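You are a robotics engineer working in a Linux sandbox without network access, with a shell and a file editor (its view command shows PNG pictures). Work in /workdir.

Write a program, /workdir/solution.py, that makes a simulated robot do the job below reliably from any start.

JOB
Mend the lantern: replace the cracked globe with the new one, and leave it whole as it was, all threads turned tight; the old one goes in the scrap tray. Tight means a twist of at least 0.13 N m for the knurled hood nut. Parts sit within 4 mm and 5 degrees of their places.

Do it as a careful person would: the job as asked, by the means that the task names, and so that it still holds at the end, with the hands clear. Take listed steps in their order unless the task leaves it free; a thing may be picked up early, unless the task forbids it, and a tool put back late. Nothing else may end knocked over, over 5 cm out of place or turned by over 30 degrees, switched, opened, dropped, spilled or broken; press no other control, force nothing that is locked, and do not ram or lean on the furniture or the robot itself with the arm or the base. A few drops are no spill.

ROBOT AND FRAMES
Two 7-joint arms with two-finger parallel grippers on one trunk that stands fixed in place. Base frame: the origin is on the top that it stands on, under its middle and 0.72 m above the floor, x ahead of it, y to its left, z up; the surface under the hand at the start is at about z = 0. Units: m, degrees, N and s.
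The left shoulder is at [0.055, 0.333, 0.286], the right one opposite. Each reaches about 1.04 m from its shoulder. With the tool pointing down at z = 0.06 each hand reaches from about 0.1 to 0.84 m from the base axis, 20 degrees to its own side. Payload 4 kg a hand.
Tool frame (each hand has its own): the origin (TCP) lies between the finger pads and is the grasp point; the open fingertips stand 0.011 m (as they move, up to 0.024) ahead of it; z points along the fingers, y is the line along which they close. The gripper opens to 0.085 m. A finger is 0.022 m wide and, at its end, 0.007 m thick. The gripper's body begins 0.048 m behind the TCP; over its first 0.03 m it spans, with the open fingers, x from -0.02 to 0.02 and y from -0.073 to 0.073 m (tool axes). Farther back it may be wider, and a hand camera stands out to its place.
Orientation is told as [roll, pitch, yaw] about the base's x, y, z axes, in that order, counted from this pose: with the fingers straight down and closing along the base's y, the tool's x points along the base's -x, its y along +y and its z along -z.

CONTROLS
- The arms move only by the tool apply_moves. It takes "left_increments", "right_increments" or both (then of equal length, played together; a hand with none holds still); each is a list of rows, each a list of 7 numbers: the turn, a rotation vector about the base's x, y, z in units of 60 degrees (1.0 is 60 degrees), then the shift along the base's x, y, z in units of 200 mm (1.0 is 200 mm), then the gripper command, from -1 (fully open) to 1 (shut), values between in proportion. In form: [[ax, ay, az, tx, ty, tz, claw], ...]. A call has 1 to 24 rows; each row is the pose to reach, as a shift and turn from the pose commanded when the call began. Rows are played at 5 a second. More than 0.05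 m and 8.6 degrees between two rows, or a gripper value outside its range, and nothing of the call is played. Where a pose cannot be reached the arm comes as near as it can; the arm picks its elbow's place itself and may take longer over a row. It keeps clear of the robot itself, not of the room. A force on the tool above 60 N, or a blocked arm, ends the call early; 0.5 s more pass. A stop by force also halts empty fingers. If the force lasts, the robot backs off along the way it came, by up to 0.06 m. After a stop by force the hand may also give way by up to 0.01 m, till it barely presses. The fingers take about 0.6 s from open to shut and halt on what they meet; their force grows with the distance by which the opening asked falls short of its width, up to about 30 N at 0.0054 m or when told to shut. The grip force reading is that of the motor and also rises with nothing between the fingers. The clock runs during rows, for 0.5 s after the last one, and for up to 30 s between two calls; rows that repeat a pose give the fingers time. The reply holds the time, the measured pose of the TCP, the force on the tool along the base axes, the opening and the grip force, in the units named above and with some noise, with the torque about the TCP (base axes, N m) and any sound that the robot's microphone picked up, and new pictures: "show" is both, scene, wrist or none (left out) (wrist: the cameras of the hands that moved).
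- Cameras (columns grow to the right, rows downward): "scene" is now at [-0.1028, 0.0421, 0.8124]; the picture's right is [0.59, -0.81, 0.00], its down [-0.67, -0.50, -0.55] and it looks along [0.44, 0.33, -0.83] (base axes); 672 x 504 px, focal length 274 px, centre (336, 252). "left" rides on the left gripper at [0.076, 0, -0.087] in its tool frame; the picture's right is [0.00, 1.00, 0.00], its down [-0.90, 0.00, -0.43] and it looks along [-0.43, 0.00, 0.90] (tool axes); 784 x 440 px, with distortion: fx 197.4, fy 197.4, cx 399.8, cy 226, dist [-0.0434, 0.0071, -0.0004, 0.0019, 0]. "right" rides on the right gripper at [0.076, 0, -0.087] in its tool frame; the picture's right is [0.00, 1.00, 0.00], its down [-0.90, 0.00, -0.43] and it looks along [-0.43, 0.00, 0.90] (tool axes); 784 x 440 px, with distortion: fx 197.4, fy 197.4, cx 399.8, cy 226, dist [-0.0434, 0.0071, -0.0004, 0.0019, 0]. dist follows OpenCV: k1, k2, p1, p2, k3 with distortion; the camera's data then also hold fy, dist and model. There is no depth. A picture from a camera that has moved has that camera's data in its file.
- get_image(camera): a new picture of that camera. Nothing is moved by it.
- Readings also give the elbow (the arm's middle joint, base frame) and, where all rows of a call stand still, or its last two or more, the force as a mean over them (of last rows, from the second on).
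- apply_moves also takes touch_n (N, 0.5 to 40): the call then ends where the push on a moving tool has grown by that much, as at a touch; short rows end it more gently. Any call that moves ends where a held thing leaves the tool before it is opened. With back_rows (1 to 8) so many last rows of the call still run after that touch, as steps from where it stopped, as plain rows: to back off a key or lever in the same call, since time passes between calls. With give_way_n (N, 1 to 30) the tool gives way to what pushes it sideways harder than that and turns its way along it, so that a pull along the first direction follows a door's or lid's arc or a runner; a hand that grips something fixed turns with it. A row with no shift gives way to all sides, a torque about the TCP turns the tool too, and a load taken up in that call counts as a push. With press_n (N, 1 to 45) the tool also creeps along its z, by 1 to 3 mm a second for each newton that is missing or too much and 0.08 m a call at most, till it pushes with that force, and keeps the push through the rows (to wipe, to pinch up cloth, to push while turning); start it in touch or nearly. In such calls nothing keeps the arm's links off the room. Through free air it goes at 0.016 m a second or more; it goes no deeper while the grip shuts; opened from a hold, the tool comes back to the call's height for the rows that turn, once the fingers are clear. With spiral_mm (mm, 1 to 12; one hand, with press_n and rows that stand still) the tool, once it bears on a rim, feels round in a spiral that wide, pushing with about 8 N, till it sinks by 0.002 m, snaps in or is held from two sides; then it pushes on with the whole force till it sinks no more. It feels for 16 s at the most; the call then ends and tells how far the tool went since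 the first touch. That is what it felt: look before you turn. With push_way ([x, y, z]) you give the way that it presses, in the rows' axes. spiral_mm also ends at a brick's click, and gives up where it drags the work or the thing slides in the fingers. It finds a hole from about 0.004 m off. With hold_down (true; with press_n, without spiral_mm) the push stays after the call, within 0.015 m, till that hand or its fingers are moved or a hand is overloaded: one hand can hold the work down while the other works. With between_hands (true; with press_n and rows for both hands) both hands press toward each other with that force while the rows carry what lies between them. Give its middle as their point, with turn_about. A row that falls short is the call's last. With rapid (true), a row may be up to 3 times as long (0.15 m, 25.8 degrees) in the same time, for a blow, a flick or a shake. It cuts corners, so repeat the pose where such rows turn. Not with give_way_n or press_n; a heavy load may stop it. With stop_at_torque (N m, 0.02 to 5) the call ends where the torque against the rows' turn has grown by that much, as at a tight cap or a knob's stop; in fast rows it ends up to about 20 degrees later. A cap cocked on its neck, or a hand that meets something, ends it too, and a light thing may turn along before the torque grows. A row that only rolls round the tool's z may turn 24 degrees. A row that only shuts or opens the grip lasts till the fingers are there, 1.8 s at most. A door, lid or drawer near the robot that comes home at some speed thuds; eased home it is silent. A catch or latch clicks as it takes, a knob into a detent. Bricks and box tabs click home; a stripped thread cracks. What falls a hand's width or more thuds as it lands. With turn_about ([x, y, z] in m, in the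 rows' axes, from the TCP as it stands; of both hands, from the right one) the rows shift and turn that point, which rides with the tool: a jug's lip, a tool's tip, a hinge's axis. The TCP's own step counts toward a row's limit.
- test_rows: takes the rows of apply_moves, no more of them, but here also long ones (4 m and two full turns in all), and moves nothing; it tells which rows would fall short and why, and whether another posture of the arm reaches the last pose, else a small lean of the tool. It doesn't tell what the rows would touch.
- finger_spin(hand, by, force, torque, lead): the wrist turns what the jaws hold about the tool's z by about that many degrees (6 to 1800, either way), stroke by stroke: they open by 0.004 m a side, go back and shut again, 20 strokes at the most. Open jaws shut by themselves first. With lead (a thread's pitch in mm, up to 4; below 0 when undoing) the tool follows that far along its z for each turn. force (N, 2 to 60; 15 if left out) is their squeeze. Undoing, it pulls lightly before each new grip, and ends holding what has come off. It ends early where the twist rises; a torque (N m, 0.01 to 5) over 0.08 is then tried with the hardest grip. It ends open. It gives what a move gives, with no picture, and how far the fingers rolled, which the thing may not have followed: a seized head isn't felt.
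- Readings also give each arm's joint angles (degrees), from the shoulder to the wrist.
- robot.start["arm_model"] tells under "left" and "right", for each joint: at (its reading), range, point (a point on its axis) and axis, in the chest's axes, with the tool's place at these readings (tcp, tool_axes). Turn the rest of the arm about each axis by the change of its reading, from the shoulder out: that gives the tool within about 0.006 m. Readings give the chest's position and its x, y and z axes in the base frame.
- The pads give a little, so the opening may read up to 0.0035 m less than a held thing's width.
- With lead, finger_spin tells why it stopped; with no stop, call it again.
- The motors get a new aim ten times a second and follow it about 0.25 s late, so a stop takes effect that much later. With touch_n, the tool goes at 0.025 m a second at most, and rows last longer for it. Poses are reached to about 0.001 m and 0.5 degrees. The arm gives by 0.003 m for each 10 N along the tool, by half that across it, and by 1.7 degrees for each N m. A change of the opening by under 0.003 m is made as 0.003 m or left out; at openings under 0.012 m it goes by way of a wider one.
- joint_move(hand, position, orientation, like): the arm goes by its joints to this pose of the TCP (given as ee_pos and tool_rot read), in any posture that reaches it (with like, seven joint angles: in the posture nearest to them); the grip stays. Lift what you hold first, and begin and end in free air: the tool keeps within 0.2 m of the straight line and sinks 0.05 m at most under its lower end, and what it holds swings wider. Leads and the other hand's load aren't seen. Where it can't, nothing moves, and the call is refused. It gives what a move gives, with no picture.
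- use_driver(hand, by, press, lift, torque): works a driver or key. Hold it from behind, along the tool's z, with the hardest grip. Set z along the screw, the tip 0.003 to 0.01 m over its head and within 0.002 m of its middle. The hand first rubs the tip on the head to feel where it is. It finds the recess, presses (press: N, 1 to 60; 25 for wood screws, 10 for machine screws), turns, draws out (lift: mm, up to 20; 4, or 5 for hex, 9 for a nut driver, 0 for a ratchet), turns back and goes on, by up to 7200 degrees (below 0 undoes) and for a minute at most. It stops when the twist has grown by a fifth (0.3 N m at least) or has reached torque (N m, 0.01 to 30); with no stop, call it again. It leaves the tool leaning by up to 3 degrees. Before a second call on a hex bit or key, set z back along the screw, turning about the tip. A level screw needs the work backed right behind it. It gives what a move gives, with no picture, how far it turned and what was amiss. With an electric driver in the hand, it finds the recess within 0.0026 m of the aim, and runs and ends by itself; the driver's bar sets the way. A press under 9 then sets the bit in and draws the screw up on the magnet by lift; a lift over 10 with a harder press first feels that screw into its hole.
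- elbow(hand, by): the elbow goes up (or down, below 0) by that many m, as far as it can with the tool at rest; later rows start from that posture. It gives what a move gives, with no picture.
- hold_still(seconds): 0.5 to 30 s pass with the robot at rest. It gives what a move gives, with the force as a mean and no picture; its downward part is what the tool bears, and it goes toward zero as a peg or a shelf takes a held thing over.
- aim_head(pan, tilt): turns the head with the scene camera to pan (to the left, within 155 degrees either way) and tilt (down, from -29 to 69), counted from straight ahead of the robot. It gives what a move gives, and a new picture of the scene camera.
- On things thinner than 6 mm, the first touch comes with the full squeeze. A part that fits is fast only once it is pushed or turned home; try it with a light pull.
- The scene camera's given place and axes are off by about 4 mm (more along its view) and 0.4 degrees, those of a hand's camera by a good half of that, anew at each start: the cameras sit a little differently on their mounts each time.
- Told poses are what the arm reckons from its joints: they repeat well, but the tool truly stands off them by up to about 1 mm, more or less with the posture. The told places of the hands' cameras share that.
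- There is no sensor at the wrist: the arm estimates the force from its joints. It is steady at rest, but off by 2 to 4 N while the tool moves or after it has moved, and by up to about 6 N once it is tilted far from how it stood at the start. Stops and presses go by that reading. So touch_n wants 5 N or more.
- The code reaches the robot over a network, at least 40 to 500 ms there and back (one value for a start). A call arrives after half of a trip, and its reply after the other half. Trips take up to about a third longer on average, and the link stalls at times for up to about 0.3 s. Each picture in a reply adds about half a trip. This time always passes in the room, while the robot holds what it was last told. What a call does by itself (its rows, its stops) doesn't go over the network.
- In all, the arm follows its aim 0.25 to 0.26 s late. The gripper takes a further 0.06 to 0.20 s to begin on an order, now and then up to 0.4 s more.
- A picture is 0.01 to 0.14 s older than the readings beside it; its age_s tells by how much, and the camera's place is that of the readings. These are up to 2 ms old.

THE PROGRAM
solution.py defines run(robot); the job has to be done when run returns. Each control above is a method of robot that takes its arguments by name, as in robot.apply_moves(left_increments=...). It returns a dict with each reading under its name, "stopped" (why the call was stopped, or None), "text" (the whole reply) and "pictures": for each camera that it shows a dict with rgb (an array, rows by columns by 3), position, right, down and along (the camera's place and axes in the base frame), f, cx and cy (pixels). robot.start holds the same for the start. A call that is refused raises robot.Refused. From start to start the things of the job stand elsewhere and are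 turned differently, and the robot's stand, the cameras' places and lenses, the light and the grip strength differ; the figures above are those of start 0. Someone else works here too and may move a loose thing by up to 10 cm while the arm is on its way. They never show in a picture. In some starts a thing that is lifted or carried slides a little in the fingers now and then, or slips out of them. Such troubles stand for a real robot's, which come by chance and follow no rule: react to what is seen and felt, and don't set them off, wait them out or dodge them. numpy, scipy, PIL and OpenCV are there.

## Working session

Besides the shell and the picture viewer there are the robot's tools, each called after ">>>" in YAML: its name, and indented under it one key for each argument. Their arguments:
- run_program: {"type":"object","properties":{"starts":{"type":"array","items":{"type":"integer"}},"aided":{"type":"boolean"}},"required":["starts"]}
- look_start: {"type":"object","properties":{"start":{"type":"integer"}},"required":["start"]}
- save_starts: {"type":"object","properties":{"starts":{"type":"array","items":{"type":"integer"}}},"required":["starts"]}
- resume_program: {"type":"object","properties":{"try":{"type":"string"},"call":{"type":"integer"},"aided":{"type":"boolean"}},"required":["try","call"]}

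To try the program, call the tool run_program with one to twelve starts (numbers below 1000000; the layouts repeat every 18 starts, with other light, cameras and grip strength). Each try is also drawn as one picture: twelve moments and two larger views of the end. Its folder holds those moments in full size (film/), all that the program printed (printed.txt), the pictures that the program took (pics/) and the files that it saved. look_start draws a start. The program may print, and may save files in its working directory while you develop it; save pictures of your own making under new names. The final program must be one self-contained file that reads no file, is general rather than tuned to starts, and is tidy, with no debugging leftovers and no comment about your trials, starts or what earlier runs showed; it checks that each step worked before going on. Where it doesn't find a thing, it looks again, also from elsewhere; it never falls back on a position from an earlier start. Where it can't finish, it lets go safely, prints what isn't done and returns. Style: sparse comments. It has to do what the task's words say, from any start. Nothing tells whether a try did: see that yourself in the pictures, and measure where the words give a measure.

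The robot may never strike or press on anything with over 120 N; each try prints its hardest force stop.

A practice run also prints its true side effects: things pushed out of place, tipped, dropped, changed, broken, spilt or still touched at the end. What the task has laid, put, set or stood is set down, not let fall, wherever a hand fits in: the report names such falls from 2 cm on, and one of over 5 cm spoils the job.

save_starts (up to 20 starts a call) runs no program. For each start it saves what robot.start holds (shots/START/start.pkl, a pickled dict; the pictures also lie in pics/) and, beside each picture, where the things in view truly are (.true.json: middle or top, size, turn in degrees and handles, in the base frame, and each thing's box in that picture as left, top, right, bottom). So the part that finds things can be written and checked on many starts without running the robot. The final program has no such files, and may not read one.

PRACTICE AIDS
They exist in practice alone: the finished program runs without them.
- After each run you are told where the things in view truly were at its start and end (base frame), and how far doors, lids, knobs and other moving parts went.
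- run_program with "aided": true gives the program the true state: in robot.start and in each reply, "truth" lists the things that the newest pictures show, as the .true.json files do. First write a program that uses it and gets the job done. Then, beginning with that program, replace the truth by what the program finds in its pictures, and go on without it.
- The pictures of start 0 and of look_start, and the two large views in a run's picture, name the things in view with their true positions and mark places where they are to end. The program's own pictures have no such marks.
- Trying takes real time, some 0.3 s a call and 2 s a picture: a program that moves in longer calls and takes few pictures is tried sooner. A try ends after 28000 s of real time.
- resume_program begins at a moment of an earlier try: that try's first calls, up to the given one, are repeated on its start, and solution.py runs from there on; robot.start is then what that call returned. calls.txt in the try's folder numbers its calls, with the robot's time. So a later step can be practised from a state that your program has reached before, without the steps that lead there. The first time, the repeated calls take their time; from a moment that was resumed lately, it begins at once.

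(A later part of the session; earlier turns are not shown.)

```bash
cd /workdir && cat src/d_arm.py src/e_bench.py
```

```text
class Link:
    """The robot with its newest readings."""

    def __init__(self, robot):
        self.robot, self.readings = robot, dict(robot.start)

    def call(self, control, **arguments):
        try:
            reply = getattr(self.robot, control)(**arguments)
        except self.robot.Refused as refusal:
            raise Trouble(f'{control} was refused: {refusal}') from None
        self.readings.update(reply)
        return reply


class Arm:
    """One arm: its kinematic model, its readings and its plain moves."""

    def __init__(self, link, side):
        self.link, self.side = link, side
        model, chest = link.readings['arm_model'][side], np.array(link.readings['chest position'])
        self.zero, self.limits = np.array(model['at']), np.array(model['range'])
        self.pivots, self.hinges = np.array(model['point']) + chest, np.array(model['axis'])
        self.zero_pose = np.array(model['tcp']) + chest, np.array(model['tool_axes']).T
        self.base, self.handedness = at_height(self.pivots[0], 0), 1 if side == 'left' else -1
        self.mount = np.zeros(6)
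        self.claw = 1 - 2 * min(self.width, FULL_OPEN) / FULL_OPEN

    def reading(self, name):
        return np.array(self.link.readings[f'{self.side}_{name}'], float)

    @property
    def p(self):
        return self.reading('ee_pos')

    @property
    def R(self):
        return Rotation.from_euler('xyz', self.reading('tool_rot'), degrees=True).as_matrix() @ FINGERS_DOWN

    @property
    def pose(self):
        return self.p, self.R

    @property
    def width(self):
        return float(self.reading('grip_width'))

    @property
    def joints(self):
        return self.reading('joint angles')

    def forward(self, joints):
        """The tool's pose, and a point and the direction of each joint's axis."""
        R, t, points, hinges = np.eye(3), np.zeros(3), [], []
        for turn, pivot, hinge in zip(turned(self.hinges * (joints - self.zero)[:, None]), self.pivots, self.hinges):
            points.append(R @ pivot + t)
            hinges.append(R @ hinge)
            t, R = t + R @ (pivot - turn @ pivot), R @ turn
        return R @ self.zero_pose[0] + t, R @ self.zero_pose[1], np.array(points), np.array(hinges)

    def solve(self, p, R):
        """The elbow-up joint angles for a pose, or None."""
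        azimuth = bearing(p - 0.31 * R[:, 2] - self.base)
        roll = wrap(azimuth + 90 - bearing(-R[:, 1])) * self.handedness
        joints = np.array([azimuth * self.hinges[0, 2], 20, 0, 100, 0, 60, roll])
        free = [0, 1, 3, 4, 5, 6]
        for _ in range(30):
            q, B, points, hinges = self.forward(joints)
            miss = np.r_[(p - q) / 0.3, np.radians(turn_between(B, R))]
            if np.abs(miss).max() < 1e-4:
                joints = wrap(joints)
                return joints if joints[3] > 0 and joints[5] > 0 else None
            J = np.c_[np.cross(hinges, q - points) / 0.3, hinges][free]
            step = np.degrees(np.linalg.solve(J @ J.T + 1e-4 * np.eye(6), J @ miss))
            joints[free] += step * min(1, 25 / np.abs(step).max())
        return None

    def joint_way(self, begin, end):
        """Joint angles on the joints' straight way between two poses, or None."""
        first, last = self.solve(*begin), self.solve(*end)
        return None if first is None or last is None else np.linspace(first, last, 25)

    def take_way(self, way, step=0.035):
        """Follows a list of joint angles with the tool, pausing only at its lower end."""
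        along = row_counts([self.forward(joints)[:2] for joints in way], step, 7.3)
        marks = np.linspace(0, along[-1], int(along[-1]) + 2)[1:]
        postures = np.transpose([np.interp(marks, along, joint) for joint in way.T])
        poses = [self.forward(joints)[:2] for joints in postures]
        first = -(-len(poses) % 14) if poses[-1][0][2] > poses[0][0][2] else 0
        for k in range(first, len(poses), 14):
            self.raise_elbow()
            stopped = self.follow(poses[max(k, 0):k + 14])
            if stopped:
                return stopped
        return self.raise_elbow()

    def swing(self, p, R):
        way = self.joint_way(self.pose, (p, R))
        if way is None:
            raise Trouble(f'the {self.side} arm cannot reach a pose')
        return self.take_way(way)

    def raise_elbow(self):
        """The elbow wanders while the tool moves; this brings it back up."""
        joints = self.solve(self.p, self.R)
        if joints is not None and np.linalg.norm(self.forward(joints)[2][3] - self.reading('elbow')) > 0.07:
            self.link.call('elbow', hand=self.side, by=0.3)

    def rows(self, rows, **options):
        """Plays (turn, shift) rows. Returns why the call stopped, or None."""
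        increments = [[*map(float, turn / 60), *map(float, shift / 0.2), float(self.claw)] for turn, shift in rows]
        reply = self.link.call('apply_moves', **{f'{self.side}_increments': increments}, **options)
        if 'out of reach' in reply['text']:
            raise Trouble(f'the {self.side} arm fell short of a pose')
        return reply['stopped']

    def follow(self, poses, **options):
        """Goes through these poses, counting each call from the measured pose."""
        for k in range(0, len(poses), 20):
            p, R = self.p, self.R
            stopped = self.rows([(turn_between(R, B), q - p) for q, B in poses[k:k + 20]], **options)
            if stopped:
                return stopped
        return None

    def line(self, p, R=None, step=0.03, **options):
        start, begin = self.p, self.R
        turn = turn_between(begin, begin if R is None else R)
        count = int(np.ceil(max(np.linalg.norm(p - start) / step, np.linalg.norm(turn) / 7, 1)))
        shares = np.arange(1, count + 1) / count
        return self.follow([(start + s * (p - start), turned(s * turn) @ begin) for s in shares], **options)

    def jump(self, p, R):
        """Goes to a pose in the elbow-up posture from any posture."""
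        joints = self.solve(p, R)
        if joints is None:
            raise Trouble(f'the {self.side} arm cannot reach a pose')
        angles = Rotation.from_matrix(R @ FINGERS_DOWN).as_euler('xyz', degrees=True).tolist()
        self.link.call('joint_move', hand=self.side, position=p.tolist(), orientation=angles, like=joints.tolist())

    def rise(self, by, step=0.02, **options):
        """Goes straight up, or down if `by` is below zero."""
        count = int(np.ceil(abs(by) / step))
        for first in range(0, count, 24):
            shifts = np.arange(1, min(24, count - first) + 1) * by / count
            stopped = self.rows([(np.zeros(3), shift * UP) for shift in shifts], **options)
            if stopped:
                return stopped
        return None

    def roll(self, by, lift=0.0, **options):
        count = int(np.ceil(abs(by) / 11.5))
        return self.rows([(s * by * UP, s * lift * UP) for s in np.arange(1, count + 1) / count], **options)

    def settle(self, p, R, within=0.0004):
        """Lines up exactly. Friction swallows small steps, so each correction comes in afresh from one side."""
        outward = unit(at_height(p, 0) - self.base)
        back = 0.003 * (np.cross(UP, outward) + outward) + 0.006 * UP
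        for _ in range(4):
            askew = np.linalg.norm(turn_between(self.R, R))
            if dist(p, self.p) < within and abs(p[2] - self.p[2]) < 0.0015 and askew < 0.6:
                return
            self.follow([(p + s * back, R if askew > 0.35 else self.R) for s in (1, 1, 0.6, 0.25, 0, 0)])

    def grip(self, width):
        self.claw = 1 - 2 * width / FULL_OPEN
        return self.rows([(np.zeros(3), np.zeros(3))])

    def spin(self, by, **options):
        reply = self.link.call('finger_spin', hand=self.side, by=by, force=25, lead=float(np.sign(by)), **options)
        self.claw = 1 - 2 * self.width / FULL_OPEN
        return abs(reply['fingers rolled']), reply['stopped'] or ''

    def look(self):
        view = View(self.link.call('get_image', camera=self.side)['pictures'][self.side], self.mount)
        mask_gripper(view, self.p, self.R, self.width)
        return view


def find_patches(views, has_colour, centre, within, radius):
    """The places on a level plane where the pictures show a patch of this colour and size, best first."""
    step = min(0.005, radius / 5)
    points, r = plane(centre, within, step), np.linalg.norm(plane(np.zeros(3), 1.56 * radius, step), axis=-1) / radius
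    disc, border = (mask / mask.sum() for mask in (r < 0.875, (r > 1.19) & (r < 1.56)))
    score = sum(fftconvolve(has_colour(view.colours(points)) & view.shows(view.project(points)),
                            disc - border, 'same').clip(0) ** 2 for view in views)
    return [at_height(points[peak], 0) for peak in peaks(score, 15, 0.25)]


def find_tray(views, near, within):
    """The middle of the red tray, from the view that shows its rim best."""
    step, best = 0.003, (0.025, None)
    points = plane(at_height(near, 0.027), within + 0.11, step)
    for view in views:
        red = cv2.morphologyEx(is_red(view.colours(points)).astype(np.uint8), cv2.MORPH_CLOSE, np.ones((5, 5)))
        for contour in cv2.findContours(red, cv2.RETR_EXTERNAL, cv2.CHAIN_APPROX_SIMPLE)[0]:
            middle, sides, _ = cv2.minAreaRect(contour)
            middle = points[0, 0] + np.r_[middle, 0] * step
            miss = np.abs(np.sort(sides) * step - [0.14, 0.15]).sum() + 0.01 * dist(middle, view.eye) / view.eye[2]
            if miss < best[0] and cv2.contourArea(contour) > 0.7 * sides[0] * sides[1]:
                best = miss, at_height(middle, TRAY_FLOOR)
    return best[1]


def agreement(views, part, sighting, slack=STANDING):
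    """The support of the two views that show the sighting best."""
    supports = sorted(fit_part([view], part, sighting.foot, sighting.axis, slack, (1.5,)).support for view in views)
    return np.mean(supports[-2:])


def find_on_bench(views, part, near, within, step=0.002, taken=()):
    """Where the part stands, away from the places that are `taken`."""
    best = (0.5, None)
    for sighting in search_part(views, part, near, within, step):
        support = agreement(views, part, sighting)
        if support > best[0] and all(dist(sighting.foot, foot) > 0.03 for foot in taken):
            best = support, at_height(sighting.foot, near[2])
    return best[1]


def find_lying(views, part, near, within, taken):
    """The best fit of the part lying on its side, away from the places that are `taken`."""
    patches = find_patches(views, part.fallen.has_colour, at_height(near, part.radius), within, 1.1 * part.radius)
    places = [place for place in patches if all(dist(place, foot) > 0.04 for foot in taken)][:6]
    fits = (fit_lying(views, part, place, yaw) for place in places for yaw in np.arange(0.0, 360, 30))
    return max(fits, key=lambda sighting: sighting.support, default=Sighting(near, UP, 0.0))


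def find_any_way_up(views, part, near, taken):
    """The part as close pictures show it: upright, on its side or upside down."""
    seen = max(search_part(views, part, near, 0.06) + [find_lying(views, part, near, 0.15, taken)],
               key=lambda sighting: sighting.support)
    if part is NUT and seen.axis[2] > 0.9:
        if shows_bore(min(views, key=lambda view: np.linalg.norm(view.eye - seen.foot)), seen.foot):
            return replace(seen, foot=seen.foot + part.height * UP, axis=-UP)
    return seen


def find_on_lantern(views, part, centre):
    """Where the part stands on the lantern: in its place or caught higher up."""
    best, telltale = (0.4, None), replace(part, rings=(part.rings[part.telltale],))
    for z in np.arange(part.seat, ROD_TOP + 0.003, 0.006):
        for sighting in search_part(views, part, at_height(centre, z), 0.014, slack=LOOSE)[:2]:
            support = agreement(views, part, sighting)
            if support > best[0] and tilt_of(sighting.axis) < 5 and agreement(views, telltale, sighting, PINNED) > 0.4:
                best = support, sighting.foot
    return at_height(best[1], part.seat) if best[1] is not None and best[1][2] < part.seat + 0.003 else best[1]


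def bare_bench(view):
    """The pixels that show the bench's blue paint and not the robot's bluish mast."""
    blue = is_bench(view.image) & (view.hidden == 0)
    green = ndimage.uniform_filter(view.image[..., 1], 3) / (ndimage.uniform_filter(view.image[..., 0], 3) + 1)
    if blue.any():
        blue &= green > 0.91 * np.median(green[blue])
    return ndimage.binary_erosion(ndimage.binary_closing(blue, iterations=2), iterations=2).astype(np.uint8)


def large_patches(mask, least):
    labels, _ = ndimage.label(mask)
    return mask & (np.bincount(labels.ravel())[labels] >= least)


class Bench:
    """What is free on the bench and what stands in the way."""
    STEP, TALLEST = 0.01, 0.28
    MAST = ((-0.005, 0.055), (-0.06, 0.045), (-0.1, 0.045), (-0.14, 0.05), (-0.13, 0.08))

    def __init__(self, arms):
        self.posts = {f'mast {k}': (np.array([x, 0, 0.2 * k]), radius, 0.2) for k, (x, radius) in enumerate(self.MAST)}
        self.posts.update({arm.side: (arm.base, 0.05, 0.33) for arm in arms})
        self.clutter = self.ground = self.room = self.inland = None

    def stand(self, name, foot, radius, height):
        self.posts[name] = (foot, radius, height)

    def survey(self, views, centre):
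        """Carves out all the space through which some picture shows bare bench."""
        self.ground = plane(at_height(centre, 0), 0.7, self.STEP)
        bare = [bare_bench(view) for view in views]

        def seen_through(points):
            return sum((view.sample(view.project(points), mask, cv2.INTER_NEAREST) for view, mask in zip(views, bare)
                        if view.eye[2] > points[0, 0, 2] + 0.05), np.zeros(points.shape[:2]))

        free = ndimage.binary_opening(seen_through(self.ground) >= 2)
        labels, _ = ndimage.label(free)
        sizes = np.bincount(labels[free])
        if not len(sizes):
            raise Trouble('the bench was not found')
        free = labels == np.argmax(sizes)
        hull = np.zeros(free.shape, np.uint8)
        cv2.fillConvexPoly(hull, cv2.convexHull(np.argwhere(free)[:, ::-1].astype(np.int32)), 1)
        for foot, radius, _ in self.posts.values():
            free |= (dists(self.ground, foot) < radius + 0.025) & (hull > 0)
        covered = large_patches(ndimage.binary_opening((hull > 0) & ~free, iterations=2), 60)
        solid, voxels = covered, []
        for z in np.arange(0.005, self.TALLEST, self.STEP):
            solid = solid & (seen_through(self.ground + z * UP) == 0)
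            if z < 0.03:
                covered = solid
            voxels.append(self.ground[solid] + z * UP)
        self.room = ndimage.distance_transform_edt((hull > 0) & ~covered) * self.STEP
        self.inland = ndimage.distance_transform_edt(hull) * self.STEP
        self.clutter = cKDTree(np.vstack(voxels + [-UP[None]]))

    def gaps(self, spheres, ignore=()):
        """The gap between each sphere, given as x, y, z and radius, and anything known."""
        centres = spheres[..., :3]
        gaps = np.inf if self.clutter is None else self.clutter.query(centres, distance_upper_bound=0.1)[0] - 0.005
        for name, (foot, radius, height) in self.posts.items():
            if name not in ignore:
                beside = dists(centres, foot) - radius
                above = np.abs(centres[..., 2] - foot[2] - height / 2) - height / 2
                gaps = np.minimum(gaps, np.hypot(beside.clip(0), above.clip(0)))
        return gaps - spheres[..., 3]

    def arm_gap(self, arm, joints, solids, ignore=()):
        """The least gap of the forearm and of `solids`, given in tool axes, to anything known or the upper arm."""
        p, R, points, _ = arm.forward(joints)
        hand = np.c_[p + solids[:, :3] @ R.T, solids[:, 3]]
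        forearm = np.c_[np.linspace(points[3], p - 0.31 * R[:, 2], 8), np.full(8, 0.048)]
        upper_arm = np.linspace(points[1], points[3], 12)
        to_upper_arm = np.linalg.norm(hand[:, :3] - upper_arm[:, None], axis=-1) - hand[:, 3] - 0.06
        return min(self.gaps(np.vstack([hand, forearm]), ignore).min(), to_upper_arm.min())

    def lift_needed(self, spheres):
        """How far up the spheres must be so that they and all the space above them are free."""
        lifts = np.arange(0, 0.34, 0.01)
        raised = spheres + lifts[:, None, None] * [0, 0, 1, 0]
        blocked = (self.gaps(raised).min(1) < 0.015) | ((raised[..., 2] - raised[..., 3]).min(1) < 0.015)
        return lifts[blocked].max(initial=-0.01) + 0.01

    def from_edge(self, place):
        column, row = np.round((place - self.ground[0, 0])[:2] / self.STEP).astype(int).clip(0, len(self.ground) - 1)
        return self.inland[row, column]

    def free_places(self, part, near):
        """Places where the part could stand, best first: roomy ones near `near`."""
        room = self.room - part.radius
        for name, (foot, radius, height) in self.posts.items():
            if name != part.name:
                room = np.minimum(room, dists(self.ground, foot) - radius - part.radius - 0.02 * (height > 0.05))
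        merit = np.minimum(room, 0.045) + 0.2 * np.minimum(self.inland, 0.2) - 0.12 * dists(self.ground, near)
        fits = room[::2, ::2] > 0.015
        return self.ground[::2, ::2][fits][np.argsort(-merit[::2, ::2][fits])]


def hand_spheres(width):
    y = width / 2
    pairs = [(0, y + 0.004, 0.008, 0.012), (0, y + 0.008, -0.015, 0.015), (0, y + 0.015, -0.04, 0.02),
             (0, 0.05, -0.07, 0.025), (0.058, 0.025, -0.17, 0.026)]
    singles = [(0, 0, -0.09, 0.04), (*CAMERA_IN_TOOL, 0.02)]
    wrist = [(0, 0, z, 0.047) for z in np.arange(-0.13, -0.33, -0.04)]
    return np.array(pairs + [(x, -y, z, r) for x, y, z, r in pairs] + singles + wrist)


def strain(joints):
    """0 for an easy posture, more toward the joints' ends, infinite beyond what is safe."""
    if joints is None:
        return np.inf
    _, shoulder, _, elbow, twist, wrist, roll = np.abs(joints)
    near_end = np.array([(shoulder - 80) / 30, (elbow - 134) / 9, (35 - elbow) / 20, (twist - 70) / 70,
                         (28 - wrist) / 20, (wrist - 103) / 11, (roll - 120) / 48]).clip(0)
    return np.inf if near_end.max() > 1 else float(np.sum(near_end ** 2) + roll / 600)


def is_sound(way):
    """Whether the joints can follow this way without a leap, and at ease between its ends."""
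    if any(joints is None for joints in way):
        return False
    return max(map(strain, way[2:-2])) < np.inf and np.abs(np.diff(way, axis=0)).max() < 90


@dataclass
class Stance:
    """How the hand takes a part: the grip, and the yaw about the part's axis."""
    grip: Grip
    yaw: float
    cost: float = 0.0
    roll: float = 0.0   # of the wrist's last joint

    @property
    def R(self):
        return attitude(self.yaw, self.grip.lean)

    def grip_point(self, foot):
        return foot + self.grip.height * UP + self.R @ self.grip.offset

    def cost_with(self, roll):
        return self.cost + abs(self.roll - roll) / 150


def work_cost(arm, bench, p, R, opening, ignore):
    """How hard it is to work at a pose and just above it, infinite without reach or room; and the wrist's roll."""
    postures = [arm.solve(p + lift * UP, R) for lift in (0, 0.06, 0.16)]
    cost = max(map(strain, postures))
    if cost < np.inf:
        gap = min(bench.arm_gap(arm, joints, hand_spheres(opening), ignore) for joints in postures)
        if gap > 0.004:
            return cost + 3 * max(0, 1 - gap / 0.04) ** 2, postures[0][6]
    return np.inf, None


def stances(arm, bench, part, foot, grips, ignore, habit):
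    """All the ways in which the arm can handle the part at this place; `habit` is preferred."""
    for grip in grips:
        for turn in range(0, 360, 10 if grip.lean else 30):
            stance = Stance(grip, (habit.yaw if habit else bearing(foot - arm.base)) + turn)
            cost, roll = work_cost(arm, bench, stance.grip_point(foot), stance.R, part.opening, ignore)
            if cost < np.inf:
                cost += (grip.lean < 0) + 3 * bool(habit and (turn or grip != habit.grip))
                yield replace(stance, cost=cost, roll=roll)


@dataclass
class Lie:
    """How a fallen part lies. `yaw` points to the side that a quarter turn brings to the top."""
    part: Part
    middle: np.ndarray
    axis: np.ndarray
    yaw: float

    @property
    def foot(self):
        return self.middle - self.part.height / 2 * self.axis

    def pose(self, grip):
        R = attitude(self.yaw + 90 * (grip in self.part.fallen.end_grips), grip.lean)
        return self.foot + grip.height * self.axis + R @ grip.offset, R

    def turning_poses(self):
        """The tool's poses before and after the quarter turn."""
        grip = self.part.fallen.grips[0]
        (p, R), end = self.pose(grip), attitude(self.yaw, grip.lean - 90)
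        return (p, R), (at_height(p - R @ grip.offset, max(grip.height, self.part.radius)) + end @ grip.offset, end)

    def moved(self, place, turn):
        return Lie(self.part, at_height(place, self.middle[2]), turned(turn * UP) @ self.axis, self.yaw + turn)


def lies_of(part, seen):
    """The ways to turn up a fallen part. Either end of a globe will do for its top."""
    lie = Lie(part, seen.foot + part.height / 2 * seen.axis, seen.axis, bearing(seen.axis))
    turns = range(0, 360, 30) if seen.axis[2] < -0.9 else (0,) if part is NUT else (0, 180)
    return [lie.moved(lie.middle, turn) for turn in turns]
```

```bash
cd /workdir && sed -n 1,440p src/f_job.py
```

```text
LANTERN = {'tank': (0.07, 0.09), 'burner': (0.03, 0.165), 'rod': (0.005, ROD_TOP)}
NUDGES = ((0, 0), (1, 0), (-1, 0), (0, 1), (0, -1), (2, 0), (-2, 0), (1.2, 1.2), (-1.2, -1.2), (1.2, -1.2), (-1.2, 1.2))
VIEWPOINTS = ((0, 0, 0, 10), (-30, 0.1, 60, 15), (0, 0.14, 0, 25), (30, 0.1, -60, 15),
              (0, 0, -110, 10), (0, 0, 110, 10))
OVER_ROD = ROD_TOP + 0.022
TOUCH = 5.5
SQUEEZE = 0.009
NARROW = 0.002
STROKE = 240
PITCH = 0.001
NUT_GRIP = NUT.grips[0]


class Dropped(Trouble):
    """The part is no longer in the hand."""


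@dataclass
class Hold:
    """A part in the hand, with its foot and axis in tool axes. A fallen part has no `grip`."""
    part: Part
    grip: Grip
    foot: np.ndarray
    axis: np.ndarray

    def spheres(self):
        part = self.part
        rims = [circle(self.foot, self.axis, part.radius, height, 16) for height in (0, part.rings[0][1])]
        return np.c_[np.vstack(rims), np.full(32, 0.004)]


class Job:
    def __init__(self, robot):
        self.link = Link(robot)
        self.arms = [Arm(self.link, side) for side in ('left', 'right')]
        self.bench = Bench(self.arms)
        self.arm = self.tray = self.hold = None
        self.centre = self.lost_at = np.zeros(3)
        self.where, self.habits = {}, {}
        self.turns = self.allowance = 0.0

    # What stands where

    def note(self, part, foot):
        self.where[part] = foot
        self.bench.stand(part.name, foot, part.radius, part.height)

    def forget(self, part):
        self.where.pop(part, None)
        self.bench.posts.pop(part.name, None)

    def on_lantern(self, part):
        return part in self.where and float(self.where[part][2]) > 0.05

    def lantern_names(self):
        return (*LANTERN, *(part.name for part in self.where if self.on_lantern(part)))

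    def note_lantern(self, centre):
        shift, self.centre = at_height(centre - self.centre, 0), at_height(centre, 0)
        for name, size in LANTERN.items():
            self.bench.stand(name, self.centre, *size)
        for part in filter(self.on_lantern, self.where):
            self.note(part, self.where[part] + shift)

    def note_tray(self, middle):
        self.tray = middle
        self.bench.stand('tray', at_height(middle, 0), 0.1, 0.03)

    def upright(self, p, turn=0.0, lean=0.0):
        """Tool axes at p with the wrist rolled by `turn` from the middle of its range."""
        return attitude(bearing(p - self.arm.base) + 180 + turn, lean)

    # Moving about

    def check_hold(self, stopped=None):
        if self.hold and self.arm.width < self.hold.part.width - 0.006:
            raise Dropped(f'the {self.hold.part.name} slipped out of the hand')
        if stopped:
            raise Trouble(f'the arm was stopped: {stopped}')

    def held_foot(self):
        return self.arm.p + self.arm.R @ self.hold.foot

    def solids(self, opening=None):
        """Spheres, in tool axes, that cover the hand and what it holds."""
        hand = hand_spheres(opening or self.arm.width)
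        return np.vstack([hand, self.hold.spheres()]) if self.hold else hand

    def is_clear(self, way, opening=None, margin=0.012):
        solids = self.solids(opening)
        return all(self.bench.arm_gap(self.arm, joints, solids) > margin for joints in way)

    def route(self, begin, end, opening=None, margin=0.012):
        """The joints' way across between two poses at the least height that is clear, or None."""
        for floor in (0, 0.12, 0.18, 0.24, 0.28, 0.32, 0.36, 0.41, 0.47)[3 * bool(self.hold):]:
            way = self.arm.joint_way(*((at_height(p, max(p[2], floor)), R) for p, R in (begin, end)))
            if way is not None and self.is_clear(way, opening, margin):
                return way
        return None

    def track(self, begin, end, bow):
        """Level poses that take the held part across, straight or bowed round the arm's base; it is turned
        only away from the lantern."""
        arm, foot, s = self.arm, self.hold.foot, np.linspace(0, 1, 81)
        a, b = (p + R @ foot for p, R in (begin, end))
        swing = wrap(bearing(b - arm.base) - bearing(a - arm.base))
        radii = np.linspace(dist(a, arm.base), dist(b, arm.base), 81)
        arc = arm.base + radii[:, None] * heading(bearing(a - arm.base) + s * swing)
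        feet = arc if bow else np.linspace(a, b, 81)
        feet[:, 2] = min(a[2], b[2])
        shares = np.cumsum(np.r_[0, 1e-3 + (dists(feet[1:], self.centre) > 0.13)])
        roll = (arm.solve(*begin)[6] - arm.solve(*end)[6]) * arm.handedness
        rest = turn_between(turned((swing + roll) * UP) @ begin[1], end[1])
        turns = [turned(share * rest) @ turned((t * swing + share * roll) * UP) @ begin[1]
                 for t, share in zip(s, shares / shares[-1])]
        poses = [(place - R @ foot, R) for place, R in zip(feet, turns)]
        along = row_counts(poses, 0.015, 10)
        return [poses[k] for k in np.unique(np.r_[0, np.searchsorted(along, np.arange(along[-1])), 80])]

    def low_way(self, begin, end):
        """The way that carries the held part lowest and farthest from the bench's edge, since a part that falls
        far is easily lost. Gives a measure of that risk and the joint angles."""
        arm, hold, solids, best = self.arm, self.hold, self.solids(), (np.inf, None)
        if arm.joint_way(begin, end) is None:
            return best
        for bow in (False, True):
            level = self.track(begin, end, bow)
            feet = np.array([p + R @ hold.foot for p, R in level])
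            lifts = np.array([self.bench.lift_needed(np.c_[p + solids[:, :3] @ R.T, solids[:, 3]]) for p, R in level])
            over_rod = dists(feet, self.centre) < hold.part.radius + 0.025
            lifts = ndimage.grey_closing(np.where(over_rod, np.maximum(lifts, OVER_ROD - feet[0, 2]), lifts), 5)
            poses = [begin]
            for k, (p, R) in enumerate(level):
                poses += [(p + lift * UP, R) for lift in (lifts[max(k - 1, 0):k + 1].max(), lifts[k:k + 2].max())]
            poses.append(end)
            feet = np.array([p + R @ hold.foot for p, R in poses])
            edge = np.array([self.bench.from_edge(foot) for foot in feet])
            fall = ((feet[:, 2] - 0.04) / 0.12).clip(0, 1)
            loss = 0.08 + 25 * (0.11 - edge).clip(0) + fall * (1 + 5 * (0.22 - edge).clip(0))
            risk = np.trapezoid(loss, row_counts(poses, 0.042, 7.3))
            if risk < best[0]:
                way = [arm.solve(*pose) for pose in poses]
                if is_sound(way) and self.is_clear(way[1:-1], margin=0.008):
                    best = risk, np.array(way)
        return best

    def unwind(self):
        """Brings the upper arm's roll back to its middle, with the empty hand high up."""
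        arm = self.arm
        if not self.hold and abs(arm.joints[2]) > 65:
            p = at_height(arm.p, max(arm.p[2], 0.36))
            if strain(arm.solve(p, arm.R)) < np.inf:
                self.check_hold(arm.line(p))
                arm.jump(p, self.upright(p))

    def hub(self):
        return self.centre + 0.34 * UP, self.upright(self.centre)

    def travel(self, p, R, opening=None):
        """Goes to a pose; where no way is clear, by way of the lantern, and then with less room to spare."""
        arm = self.arm
        self.unwind()
        way = self.route(arm.pose, (p, R), opening)
        if way is None and not self.hold and min(dist(arm.p, self.centre), dist(p, self.centre)) > 0.05:
            self.travel(*self.hub())
            way = self.route(arm.pose, (p, R), opening)
        if way is None:
            way = self.route(arm.pose, (p, R), opening, NARROW)
        if way is None:
            raise Trouble('there is no clear way for the arm')
        climb = arm.forward(way[0])[0][2] - arm.p[2]
        if climb > 0.002:
            self.check_hold(arm.rise(climb))
        if opening and abs(opening - arm.width) > 0.002:
            arm.grip(opening)
        self.check_hold(arm.take_way(way))
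        if arm.p[2] - p[2] > 0.003:
            self.check_hold(arm.line(p, R))

    def lifted_pose(self):
        """Where the hand is once the held part is off the rod, or at carrying height."""
        foot, (p, R) = self.held_foot(), self.arm.pose
        return p + max((OVER_ROD if foot[2] > 0.07 else self.carry_height(foot)) - foot[2], 0) * UP, R

    def carry_height(self, place):
        return 0.054 if dist(place, self.tray) < 0.1 else self.hold.part.carry

    def lift(self):
        arm, (p, _) = self.arm, self.lifted_pose()
        for most, step in ((0.02, 0.005), (ROD_TOP, 0.012)):
            if p[2] - arm.p[2] > 0.003:
                self.check_hold(arm.rise(min(most, p[2] - arm.p[2]), step=step))

    def carry(self, p, R):
        """Lifts the held part and takes it to a pose."""
        _, way = self.low_way(self.lifted_pose(), (p, R))
        self.lift()
        if way is None:
            self.travel(p, R)
        else:
            self.check_hold(self.arm.take_way(way, step=0.042))

    def feel_down(self, depth, beyond):
        """Sinks until the hand meets something, `beyond` past the depth expected at most. An early touch
        counts only if it comes twice. Gives how far short of that depth it ended, or None without a touch."""
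        arm, goal, last = self.arm, self.arm.p[2] - depth, np.inf
        while True:
            stopped = arm.rise(goal - beyond - arm.p[2], step=0.004 if depth > 0.03 else 0.002, touch_n=TOUCH)
            self.check_hold()
            if not stopped:
                return None
            short = arm.p[2] - goal
            if short < 0.0015 or short > last - 0.001:
                return short
            last = short
            arm.rise(0.004)

    # Finding things

    def head_views(self, pans):
        return [View(self.link.call('aim_head', pan=float(pan), tilt=62.0)['pictures']['scene']) for pan in pans]

    def views_round(self, centre, height=0.42):
        """Pictures from above `centre` and from either side of it, one after another."""
        base = self.arm.base
        azimuth, reach = bearing(centre - base), np.clip(dist(centre, base), 0.3, 0.6)
        for swing, out, turn, lean in VIEWPOINTS:
            p = base + (reach + out) * heading(azimuth + swing) + height * UP
            R = self.upright(p, turn, lean)
            joints = self.arm.solve(p, R)
            if strain(joints) < np.inf and self.is_clear([joints]) and self.route(self.arm.pose, (p, R)) is not None:
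                self.travel(p, R)
                yield self.arm.look()

    def take_posts(self, near):
        """The nearer arm comes over the lantern and the other one keeps out of the way."""
        self.arm, idle = sorted(self.arms, key=lambda arm: dist(arm.base, near))
        idle.jump(idle.base + [0.27, 0, 0.48], attitude(180))
        self.bench.stand('idle hand', idle.p, 0.08, 0.4)
        self.bench.stand('idle arm', idle.base, 0.07, 0.8)
        self.arm.jump(near + 0.42 * UP, self.upright(near))
        self.arm.grip(FULL_OPEN)

    def find_lantern(self):
        views = [View(picture) for picture in self.link.robot.start['pictures'].values()]
        for pans in ((0,), (-70, 70), (-140, 140)):
            views += self.head_views(pans)
            for near in find_patches(views, is_yellow, [0.1, 0, HOOD.seat], 0.9, HOOD.radius)[:3]:
                if min(dist(arm.base, near) for arm in self.arms) > 0.75:
                    continue
                self.take_posts(near)
                found = search_part([self.arm.look()], HOOD, near + HOOD.seat * UP, 0.14, 0.002, LOOSE)
                if found and found[0].support > 0.4:
                    return at_height(found[0].foot, 0), views
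        raise Trouble('the lantern was not found')

    def calibrate(self, near):
        arm, views = self.arm, []
        for height, turn, lean in ((0.33, -90, 20), (0.27, -90, 0), (0.27, 0, 0), (0.27, 90, 0)):
            arm.swing(near + height * UP, self.upright(near, turn, lean))
            views.append(arm.look())
        mount, hood = calibrate(views, near + HOOD.seat * UP)
        if hood.support < 0.55:
            return None, views
        arm.mount = mount
        return hood.foot, views

    def survey(self):
        for _ in range(3):
            near, far_views = self.find_lantern()
            centre, views = self.calibrate(near)
            if centre is not None:
                break
        else:
            raise Trouble('the lantern could not be measured')
        self.note_lantern(centre)
        for part in (NUT, HOOD, BAFFLE, GUARD, OLD_GLOBE):
            self.note(part, at_height(centre, part.seat))
        far_views += self.head_views([bearing(self.centre) + pan for pan in (-50, 50)])
        self.arm.rise(0.15)
        views += self.views_round(self.centre)
        tray = find_tray(views + far_views, self.centre, 0.6)
        if tray is None:
            raise Trouble('the scrap tray was not found')
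        self.note_tray(tray)
        globe = find_on_bench(views[1:], NEW_GLOBE, self.centre, 0.5)
        if globe is None:
            self.hunt(NEW_GLOBE, self.centre)
        else:
            self.note(NEW_GLOBE, globe)
        self.bench.survey(views + far_views, self.centre)

    def sight(self, part, near, within, view=None):
        """Where the part stands now. Less is asked of a sighting at the very place expected."""
        for seen in search_part([view or self.arm.look()], part, near, within):
            if seen.support > (0.28 if dist(seen.foot, near) < 0.005 else 0.45):
                return at_height(seen.foot, near[2])
        return None

    def follow_lantern(self, views):
        """Finds the lantern again by whatever is topmost on it."""
        for part in (HOOD, BAFFLE, GUARD, PLATE):
            foot = find_on_bench(views, part, at_height(self.centre, part.seat), 0.15, 0.0015)
            if foot is not None:
                return self.note_lantern(foot if dist(foot, self.centre) > 0.005 else self.centre)

    def taken(self):
        return [self.centre, *self.where.values()]

    def find_loose(self, views, part, near):
        """The part's foot on the bench, or None. A nut or globe that has fallen over is stood up first."""
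        foot = find_on_bench(views, part, near, 0.5, 0.0015, self.taken())
        if part.fallen and self.bench.ground is not None:
            if foot is None:
                seen = find_lying(views, part, near, 0.5, self.taken())
                return self.stand_up(part, seen.foot + part.height / 2 * seen.axis) if seen.support > 0.45 else None
            if part is NUT:
                return self.stand_up(part, foot)
        return foot

    def hunt(self, part, near):
        """Looks for a part from several places, on the lantern and on the bench."""
        self.forget(part)
        for middle, height in ((near, 0.34), (self.centre, 0.42)):
            views = list(self.views_round(at_height(middle, 0), height))
            if views:
                self.follow_lantern(views)
                seat_taken = part is NEW_GLOBE and self.on_lantern(OLD_GLOBE)
                foot = None if seat_taken else find_on_lantern(views, part, self.centre)
                if foot is None:
                    foot = self.find_loose(views, part, at_height(middle, 0))
                if foot is not None:
                    return self.note(part, foot + TRAY_FLOOR * UP * (dist(foot, self.tray) < 0.06))
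        raise Trouble(f'the {part.name} was not found standing upright')

    def measure_tray(self):
        for view in self.views_round(at_height(self.tray, 0), 0.3):
            middle = find_tray([view], self.tray, 0.2)
            if middle is not None:
                return self.note_tray(middle)

    def measure_rod(self):
        """Finds the bare rod's tip from two sides; the hand ends over it."""
        sights, top = [], self.centre + ROD_TOP * UP
        for turn in (90, 0, -90, -45, 45, 125):
            self.travel(self.centre + 0.262 * UP, self.upright(self.centre, turn), 0.06)
            sight = sight_rod(self.arm.look(), top)
            sights += [sight] if sight else []
            if len(sights) > 1:
                shift, _, _, spread = np.linalg.lstsq(*map(np.array, zip(*sights)), rcond=None)
                if spread[-1] > 0.5:
                    return self.note_lantern(self.centre + np.r_[shift, 0])
        raise Trouble("the lantern's rod was not found")

    def measure_hood(self):
        """Follows the seated hood, from just above it, by as much as it is off beyond its play on the rod."""
        hood = self.sight(HOOD, self.centre + HOOD.seat * UP, 0.02)
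        if hood is None:
            raise Trouble('the hood is not where it was')
        off = at_height(hood - self.centre, 0)
        self.note_lantern(self.centre + off * max(0, 1 - 0.0008 / max(np.linalg.norm(off), 1e-6)))

    # Taking and putting

    def stances(self, part, foot, grips):
        ignore = (part.name, 'tray') + (self.lantern_names() if foot[2] > 0.05 else ())
        return list(stances(self.arm, self.bench, part, foot, grips, ignore, self.habits.get((part, foot[2] > 0.05))))

    def remember(self, part, foot, stance):
        """With the same stances on the way back, a part ends turned as it was."""
        if part in (HOOD, BAFFLE, GUARD) and stance.grip in part.grips:
            self.habits.setdefault((part, foot[2] > 0.05), stance)

    def nut_stance(self):
        """The stance from which the nut is turned on to its thread."""
        return Stance(NUT_GRIP, bearing(self.centre - self.arm.base) + 180 + 130, roll=-130 * self.arm.handedness)

    def stance_to_take(self, part, foot, goal):
        """The best way to take a part, with an eye on where it is to go."""
        later = [] if goal is None else [self.nut_stance()] if part is NUT else self.stances(part, goal, part.grips)

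        def cost(stance):
            costs = [other.cost_with(stance.roll) for other in later if other.grip == stance.grip]
            return stance.cost + min(costs, default=9)

        for grips in (part.grips,) if self.on_lantern(part) else (part.grips, part.spare_grips):
            for stance in sorted(self.stances(part, foot, grips), key=cost):
                above = stance.grip_point(foot) + 0.1 * UP, stance.R
                if self.route(self.hub(), above, part.opening, NARROW) is not None:
                    return stance
        raise Trouble(f'the hand has no room to take the {part.name}')

    def stance_to_put(self, foot):
        posture = self.arm.solve(*self.arm.pose)
        roll = (self.arm.joints if posture is None else posture)[6]
        options = self.stances(self.hold.part, foot, [self.hold.grip])
        return min(options, key=lambda stance: stance.cost_with(roll), default=None)

    def take_hold(self, part, grip, foot, axis=UP):
        R = self.arm.R
        self.hold = Hold(part, grip, (foot - self.arm.p) @ R, axis @ R)
        self.forget(part)

    def look_in_hand(self):
        """Measures how the part sits in the fingers now; it may have slid down."""
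        hold, (p, R), view = self.hold, self.arm.pose, self.arm.look()
        self.check_hold()
        slack = np.array([0.003, 0.003, 0.001, 1.0, 1.0, 0.15]) if hold.part is NUT else LOOSE
        seen = None
        for slide in np.arange(4) * min(0.008, hold.part.height / 4):
            fitted = fit_part([view], hold.part, p + R @ hold.foot - slide * UP, R @ hold.axis, slack, (8, 4, 2, 1.5))
            seen = fitted if seen is None or fitted.support > seen.support + 0.05 else seen
            if seen.support > 0.6:
                break
        if seen.support > 0.45:
            hold.foot, hold.axis = (seen.foot - p) @ R, (hold.axis if hold.part is NUT else seen.axis @ R)
        return seen

    def close_in(self, part, stance, hover):
        """Comes down over the part, looking at each stage. Tells whether it has stayed where it was."""
        stages = ((0.1, 0.14, 0.012), (hover, 0.02, 0.006 + 0.006 * self.on_lantern(part)), (None, 0.02, 0.002))
        for lift, within, slack in stages[self.on_lantern(part):]:
            foot = self.where[part]
            if lift:
                self.travel(stance.grip_point(foot) + lift * UP, stance.R, part.opening)
            else:
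                self.arm.settle(stance.grip_point(foot) + hover * UP, stance.R, 0.0006)
            seen = self.sight(part, foot, within)
            if seen is None:
                if within > 0.1 or self.on_lantern(part):
                    self.hunt(part, foot)
                return False
            self.note(part, seen)
            if dist(seen, foot) > slack:
                return False
        return True

    def close_on(self, part, p, R, hover):
        """Sinks to a pose from `hover` above it and shuts the fingers. Tells whether they hold the part."""
        arm = self.arm
```

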